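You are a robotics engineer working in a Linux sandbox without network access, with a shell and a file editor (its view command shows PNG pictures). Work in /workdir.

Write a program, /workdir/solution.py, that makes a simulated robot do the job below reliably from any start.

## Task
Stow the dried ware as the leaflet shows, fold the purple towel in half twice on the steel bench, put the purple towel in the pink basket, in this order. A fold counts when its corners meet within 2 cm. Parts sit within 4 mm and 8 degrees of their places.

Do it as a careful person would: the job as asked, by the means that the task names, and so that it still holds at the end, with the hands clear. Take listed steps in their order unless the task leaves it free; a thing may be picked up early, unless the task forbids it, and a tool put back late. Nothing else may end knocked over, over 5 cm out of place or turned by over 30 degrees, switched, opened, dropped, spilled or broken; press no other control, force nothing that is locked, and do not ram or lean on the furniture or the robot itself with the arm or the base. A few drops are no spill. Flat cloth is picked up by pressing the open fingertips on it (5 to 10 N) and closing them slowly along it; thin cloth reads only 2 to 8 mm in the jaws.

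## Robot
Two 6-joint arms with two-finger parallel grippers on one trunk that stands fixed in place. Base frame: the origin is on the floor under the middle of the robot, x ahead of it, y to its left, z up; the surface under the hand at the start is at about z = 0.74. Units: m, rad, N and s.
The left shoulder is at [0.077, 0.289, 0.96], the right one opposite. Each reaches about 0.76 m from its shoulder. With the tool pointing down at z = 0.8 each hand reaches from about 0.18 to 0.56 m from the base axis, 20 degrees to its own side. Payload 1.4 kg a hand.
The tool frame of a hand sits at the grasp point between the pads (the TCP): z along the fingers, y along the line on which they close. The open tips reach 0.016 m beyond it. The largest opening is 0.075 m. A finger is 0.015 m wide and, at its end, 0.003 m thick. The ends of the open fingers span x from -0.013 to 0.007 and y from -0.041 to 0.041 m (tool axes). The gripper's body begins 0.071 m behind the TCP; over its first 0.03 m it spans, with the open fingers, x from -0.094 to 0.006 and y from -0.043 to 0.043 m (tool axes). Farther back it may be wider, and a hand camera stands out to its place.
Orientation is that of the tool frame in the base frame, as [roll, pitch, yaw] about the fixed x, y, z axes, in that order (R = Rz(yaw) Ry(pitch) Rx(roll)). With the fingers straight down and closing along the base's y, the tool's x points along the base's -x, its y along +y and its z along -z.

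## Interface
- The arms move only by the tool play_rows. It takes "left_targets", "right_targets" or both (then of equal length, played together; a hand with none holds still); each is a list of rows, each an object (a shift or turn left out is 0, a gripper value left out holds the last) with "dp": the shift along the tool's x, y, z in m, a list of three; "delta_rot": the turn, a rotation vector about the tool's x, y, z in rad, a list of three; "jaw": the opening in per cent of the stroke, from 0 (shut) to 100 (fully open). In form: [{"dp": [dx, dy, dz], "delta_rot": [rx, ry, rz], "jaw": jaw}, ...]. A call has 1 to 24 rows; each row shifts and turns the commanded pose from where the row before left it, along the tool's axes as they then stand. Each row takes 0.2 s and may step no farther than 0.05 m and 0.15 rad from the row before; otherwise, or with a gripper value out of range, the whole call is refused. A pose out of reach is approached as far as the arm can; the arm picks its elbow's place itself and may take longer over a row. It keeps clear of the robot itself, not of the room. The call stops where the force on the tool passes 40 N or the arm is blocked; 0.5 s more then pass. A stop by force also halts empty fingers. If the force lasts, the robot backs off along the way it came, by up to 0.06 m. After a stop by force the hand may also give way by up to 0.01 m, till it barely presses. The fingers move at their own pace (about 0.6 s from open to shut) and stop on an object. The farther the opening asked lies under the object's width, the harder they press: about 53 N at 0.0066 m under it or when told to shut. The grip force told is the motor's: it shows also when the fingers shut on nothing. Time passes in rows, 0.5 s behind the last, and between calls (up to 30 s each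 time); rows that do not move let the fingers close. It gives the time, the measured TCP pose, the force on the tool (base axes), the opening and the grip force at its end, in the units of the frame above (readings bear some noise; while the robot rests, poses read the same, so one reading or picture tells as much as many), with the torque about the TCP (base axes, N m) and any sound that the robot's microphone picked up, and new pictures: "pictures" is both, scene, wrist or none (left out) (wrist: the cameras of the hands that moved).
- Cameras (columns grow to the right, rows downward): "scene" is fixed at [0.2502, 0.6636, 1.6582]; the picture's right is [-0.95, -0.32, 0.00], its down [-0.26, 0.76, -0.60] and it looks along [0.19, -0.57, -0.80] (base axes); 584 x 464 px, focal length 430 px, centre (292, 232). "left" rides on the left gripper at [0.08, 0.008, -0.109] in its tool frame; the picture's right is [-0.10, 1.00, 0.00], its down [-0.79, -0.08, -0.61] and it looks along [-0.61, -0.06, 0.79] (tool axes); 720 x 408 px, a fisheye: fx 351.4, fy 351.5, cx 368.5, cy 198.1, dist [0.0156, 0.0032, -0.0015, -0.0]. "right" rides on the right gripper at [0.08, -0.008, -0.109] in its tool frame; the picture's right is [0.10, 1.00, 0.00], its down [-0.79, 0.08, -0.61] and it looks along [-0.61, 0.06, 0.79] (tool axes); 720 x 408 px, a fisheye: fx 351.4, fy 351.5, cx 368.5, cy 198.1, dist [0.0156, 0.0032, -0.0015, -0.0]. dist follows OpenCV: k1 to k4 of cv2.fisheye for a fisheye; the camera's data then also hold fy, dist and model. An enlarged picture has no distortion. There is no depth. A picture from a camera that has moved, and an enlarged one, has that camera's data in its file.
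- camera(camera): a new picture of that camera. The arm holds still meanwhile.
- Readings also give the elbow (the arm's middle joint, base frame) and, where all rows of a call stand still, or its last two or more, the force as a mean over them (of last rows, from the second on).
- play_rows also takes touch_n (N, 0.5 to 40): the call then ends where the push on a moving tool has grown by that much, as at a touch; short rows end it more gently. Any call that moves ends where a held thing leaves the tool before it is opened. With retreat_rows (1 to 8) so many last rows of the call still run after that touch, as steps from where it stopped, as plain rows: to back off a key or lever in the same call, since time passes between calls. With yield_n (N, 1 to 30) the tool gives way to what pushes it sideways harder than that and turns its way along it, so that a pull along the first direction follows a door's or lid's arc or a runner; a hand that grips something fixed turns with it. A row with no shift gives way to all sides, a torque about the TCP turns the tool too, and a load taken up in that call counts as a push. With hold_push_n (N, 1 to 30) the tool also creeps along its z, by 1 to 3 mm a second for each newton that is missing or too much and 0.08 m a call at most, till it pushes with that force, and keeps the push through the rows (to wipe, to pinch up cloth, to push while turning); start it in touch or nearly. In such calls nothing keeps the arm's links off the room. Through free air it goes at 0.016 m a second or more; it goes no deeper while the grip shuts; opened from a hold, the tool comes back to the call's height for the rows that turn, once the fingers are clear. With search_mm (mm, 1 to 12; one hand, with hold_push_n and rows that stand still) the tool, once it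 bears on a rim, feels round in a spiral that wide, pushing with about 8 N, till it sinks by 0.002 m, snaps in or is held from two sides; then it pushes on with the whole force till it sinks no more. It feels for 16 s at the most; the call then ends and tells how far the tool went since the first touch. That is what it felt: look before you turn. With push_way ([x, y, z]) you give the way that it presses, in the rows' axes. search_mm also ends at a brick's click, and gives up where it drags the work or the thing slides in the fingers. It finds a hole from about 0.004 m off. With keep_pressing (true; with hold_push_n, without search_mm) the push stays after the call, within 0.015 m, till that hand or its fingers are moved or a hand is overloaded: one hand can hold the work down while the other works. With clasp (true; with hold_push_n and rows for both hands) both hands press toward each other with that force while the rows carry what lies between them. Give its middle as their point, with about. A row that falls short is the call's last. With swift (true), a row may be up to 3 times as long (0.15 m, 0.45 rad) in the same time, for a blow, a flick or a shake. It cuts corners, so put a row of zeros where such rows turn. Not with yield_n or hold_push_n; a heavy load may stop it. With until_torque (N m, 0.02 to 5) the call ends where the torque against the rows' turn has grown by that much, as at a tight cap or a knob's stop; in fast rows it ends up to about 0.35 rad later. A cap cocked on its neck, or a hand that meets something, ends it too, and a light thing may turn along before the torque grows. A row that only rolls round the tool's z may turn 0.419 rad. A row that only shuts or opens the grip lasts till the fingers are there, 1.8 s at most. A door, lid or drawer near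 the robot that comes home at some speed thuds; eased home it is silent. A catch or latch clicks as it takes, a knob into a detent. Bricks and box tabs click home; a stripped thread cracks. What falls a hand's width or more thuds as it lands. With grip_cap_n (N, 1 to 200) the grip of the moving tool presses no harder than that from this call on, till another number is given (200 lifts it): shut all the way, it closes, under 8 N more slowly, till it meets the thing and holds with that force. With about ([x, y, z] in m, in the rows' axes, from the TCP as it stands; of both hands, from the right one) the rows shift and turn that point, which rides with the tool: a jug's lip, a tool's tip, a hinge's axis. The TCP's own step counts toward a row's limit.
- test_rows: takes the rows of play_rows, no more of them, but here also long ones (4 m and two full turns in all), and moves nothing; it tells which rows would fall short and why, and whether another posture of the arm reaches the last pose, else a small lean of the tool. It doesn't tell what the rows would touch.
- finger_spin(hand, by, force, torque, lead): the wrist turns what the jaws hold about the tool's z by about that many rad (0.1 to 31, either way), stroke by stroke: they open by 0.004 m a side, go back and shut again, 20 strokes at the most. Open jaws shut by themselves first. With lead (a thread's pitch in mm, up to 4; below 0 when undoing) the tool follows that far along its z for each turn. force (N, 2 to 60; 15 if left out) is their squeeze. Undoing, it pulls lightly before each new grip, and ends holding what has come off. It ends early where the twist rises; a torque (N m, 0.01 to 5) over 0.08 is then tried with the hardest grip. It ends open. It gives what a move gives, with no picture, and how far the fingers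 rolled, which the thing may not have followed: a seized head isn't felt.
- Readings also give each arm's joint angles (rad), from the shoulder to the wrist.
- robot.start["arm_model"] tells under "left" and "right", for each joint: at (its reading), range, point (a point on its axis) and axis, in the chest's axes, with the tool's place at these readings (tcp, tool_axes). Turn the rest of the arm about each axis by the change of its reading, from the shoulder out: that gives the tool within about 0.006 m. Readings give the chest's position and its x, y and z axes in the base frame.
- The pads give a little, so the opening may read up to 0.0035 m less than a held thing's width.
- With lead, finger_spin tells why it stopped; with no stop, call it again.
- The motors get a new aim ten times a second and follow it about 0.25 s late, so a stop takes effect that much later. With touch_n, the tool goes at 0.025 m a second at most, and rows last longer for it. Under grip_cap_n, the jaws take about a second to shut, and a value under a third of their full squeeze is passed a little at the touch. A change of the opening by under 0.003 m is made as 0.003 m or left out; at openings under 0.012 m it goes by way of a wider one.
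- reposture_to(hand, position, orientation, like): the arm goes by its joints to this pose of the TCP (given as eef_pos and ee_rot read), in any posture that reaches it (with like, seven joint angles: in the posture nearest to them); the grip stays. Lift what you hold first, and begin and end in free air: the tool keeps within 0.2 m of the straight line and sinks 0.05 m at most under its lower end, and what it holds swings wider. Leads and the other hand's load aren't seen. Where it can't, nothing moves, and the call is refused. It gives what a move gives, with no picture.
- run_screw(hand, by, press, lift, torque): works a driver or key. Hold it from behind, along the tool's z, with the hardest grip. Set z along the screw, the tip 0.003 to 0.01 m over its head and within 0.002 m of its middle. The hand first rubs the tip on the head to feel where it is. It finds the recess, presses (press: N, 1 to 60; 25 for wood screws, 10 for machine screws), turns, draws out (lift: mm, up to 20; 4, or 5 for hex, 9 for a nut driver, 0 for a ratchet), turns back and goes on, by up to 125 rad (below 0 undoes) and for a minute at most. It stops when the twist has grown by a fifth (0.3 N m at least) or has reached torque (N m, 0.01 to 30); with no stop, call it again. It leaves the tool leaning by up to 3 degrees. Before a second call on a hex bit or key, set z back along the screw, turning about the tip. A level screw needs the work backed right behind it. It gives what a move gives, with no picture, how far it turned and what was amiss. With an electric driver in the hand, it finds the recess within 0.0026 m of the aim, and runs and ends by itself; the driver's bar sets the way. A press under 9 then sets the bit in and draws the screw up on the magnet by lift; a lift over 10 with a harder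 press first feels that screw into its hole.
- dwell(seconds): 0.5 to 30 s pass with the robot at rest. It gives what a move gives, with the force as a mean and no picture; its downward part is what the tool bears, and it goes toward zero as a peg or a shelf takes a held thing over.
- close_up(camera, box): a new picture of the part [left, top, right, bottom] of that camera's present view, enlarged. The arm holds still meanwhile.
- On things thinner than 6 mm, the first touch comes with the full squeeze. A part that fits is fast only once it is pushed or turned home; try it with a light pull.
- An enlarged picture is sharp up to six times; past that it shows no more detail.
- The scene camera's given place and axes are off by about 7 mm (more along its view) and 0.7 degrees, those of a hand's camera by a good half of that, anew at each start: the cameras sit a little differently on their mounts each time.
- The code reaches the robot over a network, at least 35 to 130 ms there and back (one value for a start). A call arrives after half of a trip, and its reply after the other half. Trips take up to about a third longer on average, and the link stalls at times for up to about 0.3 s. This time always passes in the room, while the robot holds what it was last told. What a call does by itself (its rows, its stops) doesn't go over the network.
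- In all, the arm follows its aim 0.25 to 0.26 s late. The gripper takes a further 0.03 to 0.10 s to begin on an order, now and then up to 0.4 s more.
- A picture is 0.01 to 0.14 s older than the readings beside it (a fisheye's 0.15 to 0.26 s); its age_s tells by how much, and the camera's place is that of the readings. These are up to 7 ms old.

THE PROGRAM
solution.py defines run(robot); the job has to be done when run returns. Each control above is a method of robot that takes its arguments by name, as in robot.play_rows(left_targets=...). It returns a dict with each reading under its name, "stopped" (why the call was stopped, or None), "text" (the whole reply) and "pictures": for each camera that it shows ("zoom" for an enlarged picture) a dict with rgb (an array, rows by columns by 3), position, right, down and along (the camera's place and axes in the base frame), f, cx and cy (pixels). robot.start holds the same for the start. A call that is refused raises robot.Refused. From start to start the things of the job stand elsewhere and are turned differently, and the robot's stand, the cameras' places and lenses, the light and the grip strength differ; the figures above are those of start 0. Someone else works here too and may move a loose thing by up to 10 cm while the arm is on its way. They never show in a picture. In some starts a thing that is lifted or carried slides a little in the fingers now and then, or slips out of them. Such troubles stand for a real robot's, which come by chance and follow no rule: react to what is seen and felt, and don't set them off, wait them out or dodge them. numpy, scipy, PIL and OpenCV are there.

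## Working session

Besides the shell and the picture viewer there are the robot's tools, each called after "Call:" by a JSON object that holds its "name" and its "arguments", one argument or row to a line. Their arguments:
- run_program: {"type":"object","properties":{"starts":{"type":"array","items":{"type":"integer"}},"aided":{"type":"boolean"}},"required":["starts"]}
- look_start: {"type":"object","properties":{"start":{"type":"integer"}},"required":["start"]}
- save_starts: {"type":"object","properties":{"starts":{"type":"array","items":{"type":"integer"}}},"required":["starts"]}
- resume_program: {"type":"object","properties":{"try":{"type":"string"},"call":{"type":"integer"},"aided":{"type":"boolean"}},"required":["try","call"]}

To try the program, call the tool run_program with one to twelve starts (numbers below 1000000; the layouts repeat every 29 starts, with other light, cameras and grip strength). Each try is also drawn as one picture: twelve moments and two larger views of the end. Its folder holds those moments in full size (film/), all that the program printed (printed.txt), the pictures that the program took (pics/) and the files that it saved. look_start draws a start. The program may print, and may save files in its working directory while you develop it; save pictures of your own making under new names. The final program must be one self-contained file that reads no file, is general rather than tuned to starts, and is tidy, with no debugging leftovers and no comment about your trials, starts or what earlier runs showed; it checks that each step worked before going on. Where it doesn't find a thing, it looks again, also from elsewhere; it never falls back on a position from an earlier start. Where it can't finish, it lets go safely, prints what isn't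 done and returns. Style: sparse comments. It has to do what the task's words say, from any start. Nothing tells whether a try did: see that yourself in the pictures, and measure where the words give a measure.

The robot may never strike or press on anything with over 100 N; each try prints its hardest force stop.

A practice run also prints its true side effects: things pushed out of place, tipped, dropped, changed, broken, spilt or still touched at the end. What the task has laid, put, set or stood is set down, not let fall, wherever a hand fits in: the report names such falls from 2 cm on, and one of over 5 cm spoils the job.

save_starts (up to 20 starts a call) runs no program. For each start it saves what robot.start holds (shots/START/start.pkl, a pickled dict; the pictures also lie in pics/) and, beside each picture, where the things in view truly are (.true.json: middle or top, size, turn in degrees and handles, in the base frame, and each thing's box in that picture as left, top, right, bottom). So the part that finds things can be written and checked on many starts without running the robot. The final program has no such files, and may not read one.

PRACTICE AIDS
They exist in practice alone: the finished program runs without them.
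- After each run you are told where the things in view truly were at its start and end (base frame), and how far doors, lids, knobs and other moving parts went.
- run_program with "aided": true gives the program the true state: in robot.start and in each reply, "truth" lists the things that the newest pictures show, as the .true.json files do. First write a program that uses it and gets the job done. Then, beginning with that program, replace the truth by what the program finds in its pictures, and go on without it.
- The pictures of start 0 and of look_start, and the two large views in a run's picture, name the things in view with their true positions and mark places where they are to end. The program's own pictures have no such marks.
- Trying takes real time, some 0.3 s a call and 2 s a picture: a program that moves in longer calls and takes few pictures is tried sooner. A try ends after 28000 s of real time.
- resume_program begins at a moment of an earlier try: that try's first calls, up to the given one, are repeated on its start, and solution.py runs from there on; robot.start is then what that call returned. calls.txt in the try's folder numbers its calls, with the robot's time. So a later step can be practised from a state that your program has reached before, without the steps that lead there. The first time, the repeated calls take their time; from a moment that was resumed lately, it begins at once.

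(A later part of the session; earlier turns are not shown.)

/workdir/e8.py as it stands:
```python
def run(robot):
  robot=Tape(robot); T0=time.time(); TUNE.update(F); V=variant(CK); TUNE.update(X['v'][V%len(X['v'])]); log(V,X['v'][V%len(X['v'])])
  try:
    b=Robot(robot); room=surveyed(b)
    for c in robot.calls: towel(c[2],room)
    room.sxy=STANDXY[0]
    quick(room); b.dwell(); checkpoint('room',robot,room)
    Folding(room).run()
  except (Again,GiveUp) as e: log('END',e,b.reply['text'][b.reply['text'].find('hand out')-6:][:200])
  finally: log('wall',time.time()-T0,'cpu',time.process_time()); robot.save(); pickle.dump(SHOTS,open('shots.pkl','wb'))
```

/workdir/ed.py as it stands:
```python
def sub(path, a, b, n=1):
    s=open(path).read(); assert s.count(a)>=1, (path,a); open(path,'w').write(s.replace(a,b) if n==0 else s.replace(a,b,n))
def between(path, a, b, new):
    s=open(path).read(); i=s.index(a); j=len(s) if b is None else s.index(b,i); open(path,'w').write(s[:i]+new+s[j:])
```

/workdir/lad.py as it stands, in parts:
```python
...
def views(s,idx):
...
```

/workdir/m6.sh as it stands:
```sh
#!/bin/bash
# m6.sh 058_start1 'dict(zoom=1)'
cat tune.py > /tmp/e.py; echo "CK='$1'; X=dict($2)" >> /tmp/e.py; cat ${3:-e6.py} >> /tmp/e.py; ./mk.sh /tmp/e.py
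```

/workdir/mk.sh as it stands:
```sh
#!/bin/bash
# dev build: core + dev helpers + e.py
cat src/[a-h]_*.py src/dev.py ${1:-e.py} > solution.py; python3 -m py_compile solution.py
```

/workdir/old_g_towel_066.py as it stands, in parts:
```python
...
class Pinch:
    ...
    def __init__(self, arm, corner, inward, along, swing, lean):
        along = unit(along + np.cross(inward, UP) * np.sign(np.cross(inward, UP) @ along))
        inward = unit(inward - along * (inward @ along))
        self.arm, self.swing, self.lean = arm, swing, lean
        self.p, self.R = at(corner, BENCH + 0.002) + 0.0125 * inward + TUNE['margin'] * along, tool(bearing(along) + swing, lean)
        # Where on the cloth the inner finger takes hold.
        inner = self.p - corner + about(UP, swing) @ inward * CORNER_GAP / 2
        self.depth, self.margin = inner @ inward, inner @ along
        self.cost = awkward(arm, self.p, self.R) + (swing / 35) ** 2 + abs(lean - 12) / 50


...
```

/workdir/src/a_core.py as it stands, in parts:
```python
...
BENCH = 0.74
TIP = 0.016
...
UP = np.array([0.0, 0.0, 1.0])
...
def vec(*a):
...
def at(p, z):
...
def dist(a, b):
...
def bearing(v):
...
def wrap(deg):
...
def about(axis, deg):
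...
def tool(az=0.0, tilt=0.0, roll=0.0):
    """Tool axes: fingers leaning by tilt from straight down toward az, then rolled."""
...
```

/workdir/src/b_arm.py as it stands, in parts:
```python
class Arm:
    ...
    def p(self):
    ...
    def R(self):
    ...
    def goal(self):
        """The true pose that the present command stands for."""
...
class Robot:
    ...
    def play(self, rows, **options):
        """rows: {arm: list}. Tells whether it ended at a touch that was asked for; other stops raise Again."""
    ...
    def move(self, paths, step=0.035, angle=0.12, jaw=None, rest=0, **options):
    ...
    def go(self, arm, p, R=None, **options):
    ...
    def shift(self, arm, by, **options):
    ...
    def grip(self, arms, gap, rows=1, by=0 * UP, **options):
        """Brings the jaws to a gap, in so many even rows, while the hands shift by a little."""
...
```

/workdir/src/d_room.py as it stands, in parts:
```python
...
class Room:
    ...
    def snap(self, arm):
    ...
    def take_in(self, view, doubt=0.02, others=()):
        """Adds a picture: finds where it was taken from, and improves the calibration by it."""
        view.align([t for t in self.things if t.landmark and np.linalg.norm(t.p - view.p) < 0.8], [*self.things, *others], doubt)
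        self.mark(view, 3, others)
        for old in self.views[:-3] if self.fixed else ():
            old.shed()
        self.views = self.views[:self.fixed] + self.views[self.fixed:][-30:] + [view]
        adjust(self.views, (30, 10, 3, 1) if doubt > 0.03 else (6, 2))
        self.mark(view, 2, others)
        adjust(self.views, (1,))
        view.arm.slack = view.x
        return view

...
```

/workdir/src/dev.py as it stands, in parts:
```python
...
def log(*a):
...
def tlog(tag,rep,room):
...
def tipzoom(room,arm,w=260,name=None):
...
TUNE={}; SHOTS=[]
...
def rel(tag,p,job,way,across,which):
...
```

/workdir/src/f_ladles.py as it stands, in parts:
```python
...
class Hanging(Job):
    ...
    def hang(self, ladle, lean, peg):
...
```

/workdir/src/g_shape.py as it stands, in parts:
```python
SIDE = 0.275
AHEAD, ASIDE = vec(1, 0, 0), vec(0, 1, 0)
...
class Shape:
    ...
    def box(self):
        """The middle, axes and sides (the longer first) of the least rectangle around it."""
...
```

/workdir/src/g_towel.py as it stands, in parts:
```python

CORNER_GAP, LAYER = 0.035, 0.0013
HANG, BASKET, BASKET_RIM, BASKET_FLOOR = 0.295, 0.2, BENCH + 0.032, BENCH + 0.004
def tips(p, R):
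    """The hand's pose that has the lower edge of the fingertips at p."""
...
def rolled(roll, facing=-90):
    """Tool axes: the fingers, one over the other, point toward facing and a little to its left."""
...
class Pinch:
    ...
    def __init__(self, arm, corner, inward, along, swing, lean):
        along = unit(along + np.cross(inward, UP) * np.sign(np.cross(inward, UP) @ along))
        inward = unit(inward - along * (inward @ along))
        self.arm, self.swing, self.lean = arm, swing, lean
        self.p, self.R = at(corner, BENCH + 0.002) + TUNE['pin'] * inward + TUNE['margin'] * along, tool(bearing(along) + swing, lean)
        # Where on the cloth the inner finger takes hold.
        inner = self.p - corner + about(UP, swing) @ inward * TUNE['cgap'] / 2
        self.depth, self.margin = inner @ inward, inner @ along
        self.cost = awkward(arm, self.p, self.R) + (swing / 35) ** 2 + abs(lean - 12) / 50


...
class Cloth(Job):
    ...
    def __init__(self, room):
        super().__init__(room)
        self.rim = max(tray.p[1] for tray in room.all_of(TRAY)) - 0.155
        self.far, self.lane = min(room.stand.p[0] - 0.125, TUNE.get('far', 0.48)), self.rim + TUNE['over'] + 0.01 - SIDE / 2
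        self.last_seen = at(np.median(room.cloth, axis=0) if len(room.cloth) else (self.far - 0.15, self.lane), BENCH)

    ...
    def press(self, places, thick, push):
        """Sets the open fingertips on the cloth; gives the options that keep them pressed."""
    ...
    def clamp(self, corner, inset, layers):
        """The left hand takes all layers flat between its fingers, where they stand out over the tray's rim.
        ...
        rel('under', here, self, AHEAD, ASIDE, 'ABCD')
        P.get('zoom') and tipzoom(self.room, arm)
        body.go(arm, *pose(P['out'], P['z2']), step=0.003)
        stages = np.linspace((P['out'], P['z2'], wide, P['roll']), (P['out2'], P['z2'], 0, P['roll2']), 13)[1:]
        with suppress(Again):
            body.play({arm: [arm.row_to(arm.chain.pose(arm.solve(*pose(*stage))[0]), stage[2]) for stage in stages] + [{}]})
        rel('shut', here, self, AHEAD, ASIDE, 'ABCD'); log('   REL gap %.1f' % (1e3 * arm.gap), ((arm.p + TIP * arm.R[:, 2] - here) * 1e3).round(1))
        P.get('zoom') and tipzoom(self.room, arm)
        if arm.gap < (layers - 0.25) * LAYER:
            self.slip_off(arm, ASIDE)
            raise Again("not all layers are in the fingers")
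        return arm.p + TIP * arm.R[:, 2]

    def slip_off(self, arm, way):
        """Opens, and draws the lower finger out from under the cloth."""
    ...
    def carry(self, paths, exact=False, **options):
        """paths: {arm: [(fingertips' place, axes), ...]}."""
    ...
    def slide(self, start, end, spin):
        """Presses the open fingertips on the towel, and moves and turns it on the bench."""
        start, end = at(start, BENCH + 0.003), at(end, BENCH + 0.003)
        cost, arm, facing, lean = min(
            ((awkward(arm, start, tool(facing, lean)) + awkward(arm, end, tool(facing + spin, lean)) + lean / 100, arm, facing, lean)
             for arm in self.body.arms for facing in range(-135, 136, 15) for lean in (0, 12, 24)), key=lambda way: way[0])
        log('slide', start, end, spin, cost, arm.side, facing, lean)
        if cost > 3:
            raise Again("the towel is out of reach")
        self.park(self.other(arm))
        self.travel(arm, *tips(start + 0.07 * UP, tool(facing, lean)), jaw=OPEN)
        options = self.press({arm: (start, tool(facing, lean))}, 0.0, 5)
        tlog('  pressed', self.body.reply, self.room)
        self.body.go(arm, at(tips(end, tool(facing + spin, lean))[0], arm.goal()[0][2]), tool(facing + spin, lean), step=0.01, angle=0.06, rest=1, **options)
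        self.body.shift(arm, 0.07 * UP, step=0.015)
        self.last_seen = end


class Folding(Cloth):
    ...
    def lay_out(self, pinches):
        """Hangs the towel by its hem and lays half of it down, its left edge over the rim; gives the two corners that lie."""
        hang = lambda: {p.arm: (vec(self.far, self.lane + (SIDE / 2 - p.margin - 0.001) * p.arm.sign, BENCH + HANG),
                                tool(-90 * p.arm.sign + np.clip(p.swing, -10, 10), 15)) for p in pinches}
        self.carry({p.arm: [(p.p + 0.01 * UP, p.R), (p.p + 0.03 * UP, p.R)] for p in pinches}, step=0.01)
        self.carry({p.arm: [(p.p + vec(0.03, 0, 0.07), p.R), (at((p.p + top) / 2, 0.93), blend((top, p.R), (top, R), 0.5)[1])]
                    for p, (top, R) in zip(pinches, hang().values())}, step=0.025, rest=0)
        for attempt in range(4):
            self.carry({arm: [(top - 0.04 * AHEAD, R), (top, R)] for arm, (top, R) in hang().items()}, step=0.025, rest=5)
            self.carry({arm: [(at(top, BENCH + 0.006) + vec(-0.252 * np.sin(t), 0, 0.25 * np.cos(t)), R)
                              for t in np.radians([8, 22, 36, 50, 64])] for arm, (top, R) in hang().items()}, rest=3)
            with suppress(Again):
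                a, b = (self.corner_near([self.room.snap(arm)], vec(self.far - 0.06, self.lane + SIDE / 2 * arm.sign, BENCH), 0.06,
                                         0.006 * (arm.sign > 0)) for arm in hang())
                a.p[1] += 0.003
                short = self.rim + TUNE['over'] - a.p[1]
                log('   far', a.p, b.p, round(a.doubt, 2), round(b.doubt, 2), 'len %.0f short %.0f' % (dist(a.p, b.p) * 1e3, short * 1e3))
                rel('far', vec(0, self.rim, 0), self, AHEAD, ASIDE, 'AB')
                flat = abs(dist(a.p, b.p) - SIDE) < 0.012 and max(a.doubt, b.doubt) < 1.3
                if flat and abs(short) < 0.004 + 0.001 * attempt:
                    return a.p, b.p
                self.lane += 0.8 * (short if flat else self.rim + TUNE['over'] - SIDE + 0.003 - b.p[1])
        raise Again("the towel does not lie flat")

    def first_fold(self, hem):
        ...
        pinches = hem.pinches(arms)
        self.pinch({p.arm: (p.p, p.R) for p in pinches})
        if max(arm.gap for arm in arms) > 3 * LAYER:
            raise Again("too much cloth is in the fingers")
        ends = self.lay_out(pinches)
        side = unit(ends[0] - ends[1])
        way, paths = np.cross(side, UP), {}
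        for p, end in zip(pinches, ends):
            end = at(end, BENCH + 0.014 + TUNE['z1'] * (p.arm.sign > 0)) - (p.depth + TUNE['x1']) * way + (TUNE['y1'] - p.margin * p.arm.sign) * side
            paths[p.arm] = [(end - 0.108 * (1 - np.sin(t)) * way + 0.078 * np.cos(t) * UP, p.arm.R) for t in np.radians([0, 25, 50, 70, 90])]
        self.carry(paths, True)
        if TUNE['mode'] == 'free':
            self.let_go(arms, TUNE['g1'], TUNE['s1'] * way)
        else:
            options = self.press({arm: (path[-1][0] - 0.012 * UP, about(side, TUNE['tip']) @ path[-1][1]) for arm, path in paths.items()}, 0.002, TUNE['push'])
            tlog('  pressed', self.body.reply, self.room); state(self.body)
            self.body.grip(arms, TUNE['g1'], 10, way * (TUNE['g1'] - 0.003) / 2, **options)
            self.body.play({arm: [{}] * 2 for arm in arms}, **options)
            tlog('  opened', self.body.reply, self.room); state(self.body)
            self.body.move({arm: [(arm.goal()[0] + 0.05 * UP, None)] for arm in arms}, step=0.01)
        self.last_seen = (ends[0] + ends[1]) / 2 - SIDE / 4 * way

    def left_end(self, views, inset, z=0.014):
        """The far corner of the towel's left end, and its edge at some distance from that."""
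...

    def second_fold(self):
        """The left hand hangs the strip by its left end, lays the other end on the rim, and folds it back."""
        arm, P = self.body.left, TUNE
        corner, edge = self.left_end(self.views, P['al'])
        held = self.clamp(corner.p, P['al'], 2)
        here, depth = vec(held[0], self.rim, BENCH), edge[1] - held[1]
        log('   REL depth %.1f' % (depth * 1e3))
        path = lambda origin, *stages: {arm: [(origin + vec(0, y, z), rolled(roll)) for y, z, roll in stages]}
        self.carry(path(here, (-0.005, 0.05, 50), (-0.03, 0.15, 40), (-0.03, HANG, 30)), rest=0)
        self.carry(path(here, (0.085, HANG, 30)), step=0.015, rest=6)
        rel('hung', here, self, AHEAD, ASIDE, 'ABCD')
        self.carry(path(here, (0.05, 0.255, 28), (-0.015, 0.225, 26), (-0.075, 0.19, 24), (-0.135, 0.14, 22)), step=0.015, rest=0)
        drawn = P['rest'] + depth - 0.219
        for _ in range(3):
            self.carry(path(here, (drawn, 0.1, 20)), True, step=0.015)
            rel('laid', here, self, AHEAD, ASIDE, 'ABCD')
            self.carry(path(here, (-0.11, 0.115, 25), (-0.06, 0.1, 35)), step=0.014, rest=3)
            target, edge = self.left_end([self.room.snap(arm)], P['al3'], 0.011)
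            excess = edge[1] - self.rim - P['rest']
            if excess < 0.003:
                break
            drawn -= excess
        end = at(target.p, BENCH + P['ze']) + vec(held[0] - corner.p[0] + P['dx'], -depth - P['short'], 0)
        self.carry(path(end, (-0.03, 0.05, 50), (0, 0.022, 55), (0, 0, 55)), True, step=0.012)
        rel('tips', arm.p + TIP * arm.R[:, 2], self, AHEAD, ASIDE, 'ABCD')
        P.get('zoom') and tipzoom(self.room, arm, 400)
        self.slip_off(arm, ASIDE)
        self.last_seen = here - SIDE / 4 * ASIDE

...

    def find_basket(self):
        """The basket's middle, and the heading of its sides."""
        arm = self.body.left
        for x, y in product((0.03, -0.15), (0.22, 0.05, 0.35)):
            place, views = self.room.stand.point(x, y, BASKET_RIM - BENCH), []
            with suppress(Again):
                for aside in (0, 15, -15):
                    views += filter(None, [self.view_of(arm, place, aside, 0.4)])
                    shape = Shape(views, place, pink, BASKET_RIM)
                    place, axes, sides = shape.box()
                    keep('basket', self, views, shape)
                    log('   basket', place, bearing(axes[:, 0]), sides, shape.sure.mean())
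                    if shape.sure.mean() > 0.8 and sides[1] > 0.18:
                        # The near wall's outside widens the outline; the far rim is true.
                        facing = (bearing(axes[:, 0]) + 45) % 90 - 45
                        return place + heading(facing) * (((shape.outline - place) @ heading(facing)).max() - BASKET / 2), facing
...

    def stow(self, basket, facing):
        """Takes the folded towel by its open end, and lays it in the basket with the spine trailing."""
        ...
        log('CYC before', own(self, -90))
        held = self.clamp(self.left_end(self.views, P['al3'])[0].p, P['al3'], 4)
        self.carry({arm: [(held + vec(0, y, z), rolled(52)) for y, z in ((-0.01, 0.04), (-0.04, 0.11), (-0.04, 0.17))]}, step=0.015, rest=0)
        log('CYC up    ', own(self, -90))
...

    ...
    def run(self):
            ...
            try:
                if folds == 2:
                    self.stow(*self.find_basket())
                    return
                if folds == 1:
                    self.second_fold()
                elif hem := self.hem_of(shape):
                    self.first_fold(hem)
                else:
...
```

```bash
cd /workdir && for r in 87 89 95 98 99; do echo == $r; grep -E "REL (before|in|under|shut|gap|depth|hung|laid|tips|end)|GAPS A|box" runs/067_start$r/log.txt | sed -e 's/^ *REL //' -e 's/^ *//' | sed -n '2,18p' | grep -v "^box.*fill 0.[67]" | cut -c1-120; done; grep -E "AGAIN|pinche|hems|slide" runs/067_start9[03]/log.txt | cut -c10-170 | head -24
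```

```text
== 87
GAPS AD(-4 -3 9) BC(-1 -4 19)
box [ 0.3284 -0.0129  0.74  ] 87 0.2772539556026459 0.14329981803894043 fill 0.937
end [398.   21.7] edge 21.0 doubt 0.89
before A(55 -257 2) B(61 17 11) C(60 13 30) D(51 -260 11)
in [1.4 7.8 8. ] [ 0.2  0.3 -0.1]
under A(55 -257 2) B(59 14 5) C(61 11 29) D(51 -260 11)
shut A(56 -248 2) B(53 18 5) C(64 20 15) D(53 -250 11)
gap 3.2 [ 3.1 -1.3 16.1]
depth 22.3
hung A(66 79 33) B(46 114 272) C(67 86 307) D(60 65 35)
laid A(64 10 17) B(48 -153 90) C(70 -186 116) D(67 4 13)
end [412.7   8.5] edge 8.0 doubt 0.48
tips A(45 29 16) B(38 5 17) C(65 9 28) D(47 23 13)
GAPS AB(7 -16 -5) AC(21 -19 3) AD(3 -5 -4) BC(14 -3 8) BD(-4 11 1) CD(-18 14 -7)
box [0.3477 0.0436 0.74  ] 0 0.16028189659118652 0.1272808015346527 fill 0.879
== 89
GAPS AD(-1 -1 8) BC(0 -3 18)
box [0.3508 0.0342 0.74  ] 88 0.2751815617084503 0.14379489421844482 fill 0.930
end [419.2  17.4] edge 19.4 doubt 0.82
before A(51 -260 2) B(62 15 12) C(62 12 30) D(50 -261 10)
in [1.9 7.1 8.5] [-1.3 -0.2 -0.8]
under A(51 -259 2) B(61 13 8) C(62 11 30) D(50 -260 10)
shut A(51 -259 2) B(60 14 14) C(64 11 27) D(50 -260 10)
gap 3.4 [ 2.5 -4.  20. ]
depth 23.4
hung A(63 103 28) B(61 113 291) C(69 76 306) D(59 75 30)
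laid A(70 22 9) B(62 -157 106) C(73 -179 112) D(66 16 8)
end [427.9  19.5] edge 17.4 doubt 0.52
tips A(56 30 14) B(58 16 24) C(64 13 30) D(52 24 12)
GAPS AB(3 -13 7) AC(7 -16 18) AD(-4 -6 -2) BC(4 -3 11) BD(-7 7 -9) CD(-11 10 -20)
box [0.3657 0.1048 0.74  ] 1 0.1542660892009735 0.13395079970359802 fill 0.889
end [429.2  18.5] edge 20.7 doubt 1.00
== 95
GAPS AD(-1 -2 6) BC(-1 -4 21)
box [0.3431 0.0301 0.74  ] 91 0.27688854932785034 0.14299386739730835 fill 0.937
end [405.5  19. ] edge 16.0 doubt 0.60
before A(64 -259 3) B(61 14 7) C(60 10 28) D(63 -261 9)
in [-0.4  8.3  6.4] [ 0.6  0.4 -1.5]
under A(64 -259 3) B(61 14 7) C(60 10 28) D(63 -261 9)
shut A(64 -259 3) B(60 15 12) C(64 9 24) D(63 -261 9)
gap 3.6 [ 1.1 -0.4 17.3]
depth 16.4
hung A(71 81 27) B(53 118 289) C(65 78 302) D(60 64 28)
laid A(68 23 15) B(56 -162 103) C(68 -190 107) D(63 20 9)
end [419.1  21.7] edge 20.0 doubt 0.32
laid A(70 -1 17) B(55 -166 102) C(67 -198 107) D(65 -2 14)
end [421.8  -5.6] edge -4.0 doubt 0.60
tips A(47 25 17) B(56 17 15) C(63 9 22) D(42 24 14)
GAPS AB(12 -8 -11) AC(19 -16 -5) AD(-4 -1 -3) BC(7 -8 6) BD(-16 7 8) CD(-23 15 2)
== 98
GAPS AD(-4 -7 7) BC(4 -2 7)
box [ 0.3582 -0.0186  0.74  ] 83 0.27341240644454956 0.1415916085243225 fill 0.952
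end [446.    2.8] edge 13.8 doubt 0.79
before A(28 -261 3) B(56 5 15) C(60 3 22) D(24 -268 10)
in [-1.6  9.2  5.6] [2.2 0.9 1.3]
under A(28 -261 3) B(55 7 13) C(57 4 28) D(24 -268 10)
shut A(29 -259 3) B(53 11 11) C(57 10 25) D(25 -265 10)
gap 3.4 [-3.4  4.1 11.6]
depth 9.7
hung A(65 90 18) B(59 111 283) C(66 70 296) D(58 72 18)
laid A(63 30 7) B(60 -182 100) C(66 -203 97) D(61 26 5)
end [440.7  26.6] edge 24.0 doubt 0.62
laid A(63 18 17) B(60 -188 102) C(66 -213 98) D(61 14 13)
end [452.1  14.3] edge 12.1 doubt 0.27
tips A(56 13 21) B(54 10 25) C(61 4 30) D(53 10 16)
GAPS AB(0 -3 4) AC(5 -8 13) AD(-2 -4 -4) BC(5 -5 9) BD(-2 -1 -8) CD(-7 4 -17)
box [0.3778 0.0505 0.74  ] 179 0.15030202269554138 0.1186242327094078 fill 0.940
== 99
GAPS AD(-4 -9 7) BC(8 -4 4)
box [ 0.3614 -0.022   0.74  ] 83 0.27463802695274353 0.14134536683559418 fill 0.958
end [450.7   0.1] edge 10.2 doubt 0.81
before A(24 -264 2) B(51 3 15) C(59 -1 19) D(20 -273 9)
in [-1.6  8.7  5.4] [-0.3 -0.3  2.7]
under A(24 -264 2) B(50 5 11) C(57 -1 25) D(20 -273 9)
shut A(25 -262 2) B(47 9 7) C(54 5 30) D(21 -268 9)
gap 3.2 [-2.6  3.1 12.8]
depth 7.1
hung A(65 77 17) B(55 104 282) C(64 62 291) D(52 67 13)
laid A(60 26 7) B(56 -188 102) C(65 -212 93) D(57 21 6)
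end [441.9  22.3] edge 20.0 doubt 0.74
laid A(61 23 10) B(55 -191 102) C(63 -217 92) D(58 18 9)
end [449.1  19.5] edge 17.4 doubt 0.37
tips A(63 7 18) B(50 12 21) C(59 3 32) D(59 3 14)
GAPS AB(-11 5 2) AC(-4 -3 16) AD(-4 -4 -3) BC(7 -8 14) BD(7 -9 -5) CD(0 -1 -19)
box [0.3793 0.0571 0.74  ] 0 0.14797182381153107 0.1268407553434372 fill 0.947
start90/log.txt:   hems [1.08, 11.65]
start90/log.txt:   pinches [(0, 12, 0.0), (-10, 12, 0.08)]
start90/log.txt: 150.4 pinched 417 -128 1 | 388 -33 1 | 300 -11 1 | 323 -246 4 open 0.43 top 53 gap 2.4 2.0
start90/log.txt:   AGAIN the towel is not in the fingers
start90/log.txt:   hems [0.92, 11.8]
start90/log.txt:   pinches [(0, 12, 0.0), (-10, 12, 0.08)]
start90/log.txt: 187.2 pinched 416 -133 1 | 390 -35 1 | 259 -8 1 | 329 -245 4 open 0.47 top 48 gap 2.9 0.0
start90/log.txt:   AGAIN the towel is not in the fingers
start90/log.txt:   hems [0.95, 4.53, 5.51]
start90/log.txt:   pinches [(0, 12, 0.0), (0, 12, 0.05)]
start90/log.txt: 224.2 pinched 412 -140 1 | 392 -39 1 | 249 0 1 | 322 -248 5 open 0.48 top 47 gap 1.5 0.0
start90/log.txt:   AGAIN the towel is not in the fingers
start90/log.txt:   hems [1.41, 4.52, 6.29]
start90/log.txt:   pinches [(0, 12, 0.0), (0, 12, 0.0)]
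start90/log.txt: 252.5 pinched 410 -145 1 | 394 -43 1 | 239 11 1 | 313 -248 5 open 0.50 top 46 gap 1.3 0.0
start90/log.txt:   AGAIN the towel is not in the fingers
start90/log.txt:   hems [0.89, 13.02]
start90/log.txt:   pinches [(0, 12, 0.0), (0, 12, 0.0)]
start90/log.txt: 280.7 pinched 402 -149 1 | 394 -44 1 | 239 17 1 | 295 -241 2 open 0.51 top 45 gap 1.3 2.2
start90/log.txt:   AGAIN the towel does not lie flat
start93/log.txt:   hems [1.2, 10.44]
start93/log.txt:   pinches [(0, 12, 0.0), (0, 12, 0.02)]
start93/log.txt: 140.7 pinched 401 -84 1 | 380 17 1 | 286 42 1 | 310 -184 5 open 0.41 top 53 gap 2.6 2.2
start93/log.txt:   AGAIN the towel does not lie flat
```

```bash
cd /workdir
cat > /tmp/p.py <<'E'
from ed import *
F='src/g_towel.py'
sub('src/d_room.py',"self.views[:-3] if self.fixed","self.views[:-6] if self.fixed")
sub(F,"""+ TUNE['pin'] * inward""","""+ 0.0125 * inward""")
sub(F,"""TUNE['cgap']""","CORNER_GAP",0)
sub(F,"""                                         0.006 * (arm.sign > 0)) for arm in hang())
                a.p[1] += 0.003
""","""                                         0.003 * (arm.sign > 0)) for arm in hang())
""")
sub(F,"""abs(short) < 0.004 + 0.001 * attempt""","""abs(short) < 0.009""")
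sub(F,"""self.rim + TUNE['over'] + 0.01 - SIDE / 2""","""self.rim + TUNE['over'] + 0.008 - SIDE / 2""")
between(F,"            end = at(end, BENCH + 0.014 + TUNE['z1']","        self.last_seen = (ends[0]","""            left = p.arm.sign > 0
            end = at(end, BENCH + 0.014 + TUNE['z1'] * left) - (p.depth + TUNE['x1'] * left) * way + (TUNE['y1'] - p.margin * p.arm.sign) * side
            paths[p.arm] = [(end - 0.108 * (1 - np.sin(t)) * way + 0.078 * np.cos(t) * UP, about(side, -10 * np.sin(t)) @ p.arm.R)
                            for t in np.radians([0, 25, 50, 70, 90])]
        self.carry(paths)
        # The inner fingers pin the cloth while the hem unfolds.
        options = self.press({arm: (path[-1][0] - 0.012 * UP, path[-1][1]) for arm, path in paths.items()}, 0.002, 4)
        self.body.grip(arms, 0.045, 10, 0.021 * way, **options)
        self.body.play({arm: [{}] * 2 for arm in arms}, **options)
        tlog('  opened', self.body.reply, self.room)
        self.body.move({arm: [(arm.goal()[0] + 0.05 * UP, None)] for arm in arms}, step=0.01)
""")
between(F,"    def second_fold(self):","    def find_basket",'''    def clampable(self, shape, inset, overhang):
        """The left end's corner and edge, if it stands out over the rim by that much; else slides it so."""
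        corner, edge = self.left_end(self.views, inset)
        _, axes, (long, _) = shape.box()
        spin, excess = -wrap(2 * bearing(axes[:, 0]) - 180) / 2 * (long > 0.2), edge[1] - self.rim - overhang
        if abs(excess) < 0.003 and abs(spin) < 3:
            return corner, edge
        self.slide(shape.middle, edge - excess * ASIDE + about(UP, spin) @ (shape.middle - edge), spin)

    def second_fold(self, corner, edge):
        """The left hand hangs the strip by its left end, lays the other end over the rim, and folds it back."""
        arm, P = self.body.left, TUNE
        held = self.clamp(corner.p, P['al'], 2)
        here, depth = vec(held[0], self.rim, BENCH), edge[1] - held[1]
        log('   REL depth %.1f' % (depth * 1e3))
        path = lambda origin, *stages: {arm: [(origin + vec(0, y, z), rolled(roll)) for y, z, roll in stages]}
        self.carry(path(here, (-0.005, 0.05, 50), (-0.03, 0.15, 40), (-0.03, HANG, 30)), rest=0)
        self.carry(path(here, (0.085, HANG, 30)), step=0.015, rest=6)
        rel('hung', here, self, AHEAD, ASIDE, 'ABCD')
        self.carry(path(here, (0.05, 0.255, 28), (-0.015, 0.225, 26), (-0.075, 0.19, 24), (-0.125, 0.14, 22),
                        (P['rest'] + depth - 0.227, 0.1, 20)), True, step=0.015)
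        rel('laid', here, self, AHEAD, ASIDE, 'ABCD')
        self.carry(path(here, (-0.1, 0.115, 25), (-0.05, 0.1, 35)), step=0.014, rest=3)
        target, _ = self.left_end([self.room.snap(arm)], 0.03, 0.008)
        end = at(target.p, BENCH + P['ze']) + vec(held[0] - corner.p[0] + P['dx'], -0.5 * depth - P['short'], 0)
        self.carry(path(end, (-0.03, 0.05, 50), (0, 0.022, 55), (0, 0, 55)), True, step=0.012)
        rel('tips', arm.p + TIP * arm.R[:, 2], self, AHEAD, ASIDE, 'ABCD')
        P.get('zoom') and tipzoom(self.room, arm, 400)
        self.slip_off(arm, ASIDE)
        self.last_seen = end - SIDE / 4 * ASIDE

    def folds_in(self, shape):
        """How often the outline says that the towel is folded in half."""
        _, _, (long, short) = shape.box()
        log('   box', shape.box()[0], round(bearing(shape.box()[1][:, 0])), '%.0f %.0f' % (long * 1e3, short * 1e3), 'fill %.3f' % (shape.area / long / short))
        if shape.area < 0.83 * long * short:
            return 0
        return 1 if abs(long - SIDE) < 0.015 and abs(short - 0.142) < 0.012 else 2 if long < 0.17 and short > 0.11 else 0

''')
sub(F,"def stow(self, basket, facing):","def stow(self, corner, basket, facing):")
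sub(F,"self.clamp(self.left_end(self.views, P['al3'])[0].p, P['al3'], 4)","self.clamp(corner.p, P['al3'], 4)")
sub(F,"if arm.gap < (layers - 0.25) * LAYER:","if arm.gap < (layers - 0.4) * LAYER:")
between(F,"                if folds == 2:","                elif hem","""                if folds == 2:
                    if end := self.clampable(shape, TUNE['al3'], TUNE['o3']):
                        return self.stow(end[0], *self.find_basket())
                elif folds == 1:
                    if end := self.clampable(shape, TUNE['al'], TUNE['o2']):
                        self.second_fold(*end)
""")
between(F,"        self.body.go(arm, at(tips(end, tool(facing + spin","        self.body.shift(arm, 0.07","""        goal = at(arm.p + end - start + tips(end, tool(facing + spin, lean))[0] - end - (tips(start, tool(facing, lean))[0] - start), 0)
        for _ in range(2):
            if dist(goal, arm.p) > 0.0015:
                self.body.go(arm, arm.goal()[0] + at(goal - arm.p, 0), tool(facing + spin, lean), step=0.008, angle=0.06, rest=2, **options)
            log('   slid', ((arm.p - goal) * 1e3).round(1)[:2])
""")
E
python3 /tmp/p.py; cat > tune.py <<'E'
F=dict(zoom=0,tries=8,over=.026,x1=.005,y1=.0005,z1=.006,margin=.014,roll=64,roll2=52,z=.0065,z2=.014,out=.009,out2=.003,al=.062,rest=.033,ze=.023,short=.007,dx=0,al3=.045,o2=.013,o3=.017)
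E
./m6.sh q68 "v=[dict(),dict(over=.038,z1=.003),dict(over=.018,z1=.008)]" e8.py; grep -n "def slide(" -A26 src/g_towel.py | tail -12
```

```text
224-            if dist(goal, arm.p) > 0.0015:
225-                self.body.go(arm, arm.goal()[0] + at(goal - arm.p, 0), tool(facing + spin, lean), step=0.008, angle=0.06, rest=2, **options)
226-            log('   slid', ((arm.p - goal) * 1e3).round(1)[:2])
227-        self.body.shift(arm, 0.07 * UP, step=0.015)
228-        self.last_seen = end
229-
230-
231-class Folding(Cloth):
232-    """Spreads and folds the towel, and puts it in the basket."""
233-
234-    def hem_of(self, shape):
235-        corners = [c for c in shape.corners() if c.doubt < 1.5]
```

```bash
cd /workdir && python3 - <<'E'
from ed import *
F='src/g_towel.py'
sub(F,"goal = at(arm.p + end - start + tips(end, tool(facing + spin, lean))[0] - end - (tips(start, tool(facing, lean))[0] - start), 0)","goal = arm.p + tips(end, tool(facing + spin, lean))[0] - tips(start, tool(facing, lean))[0]")
E
./m6.sh q68 "v=[dict(),dict(over=.038,z1=.003),dict(over=.018,z1=.008)]" e8.py
```

```text
(no output)
```

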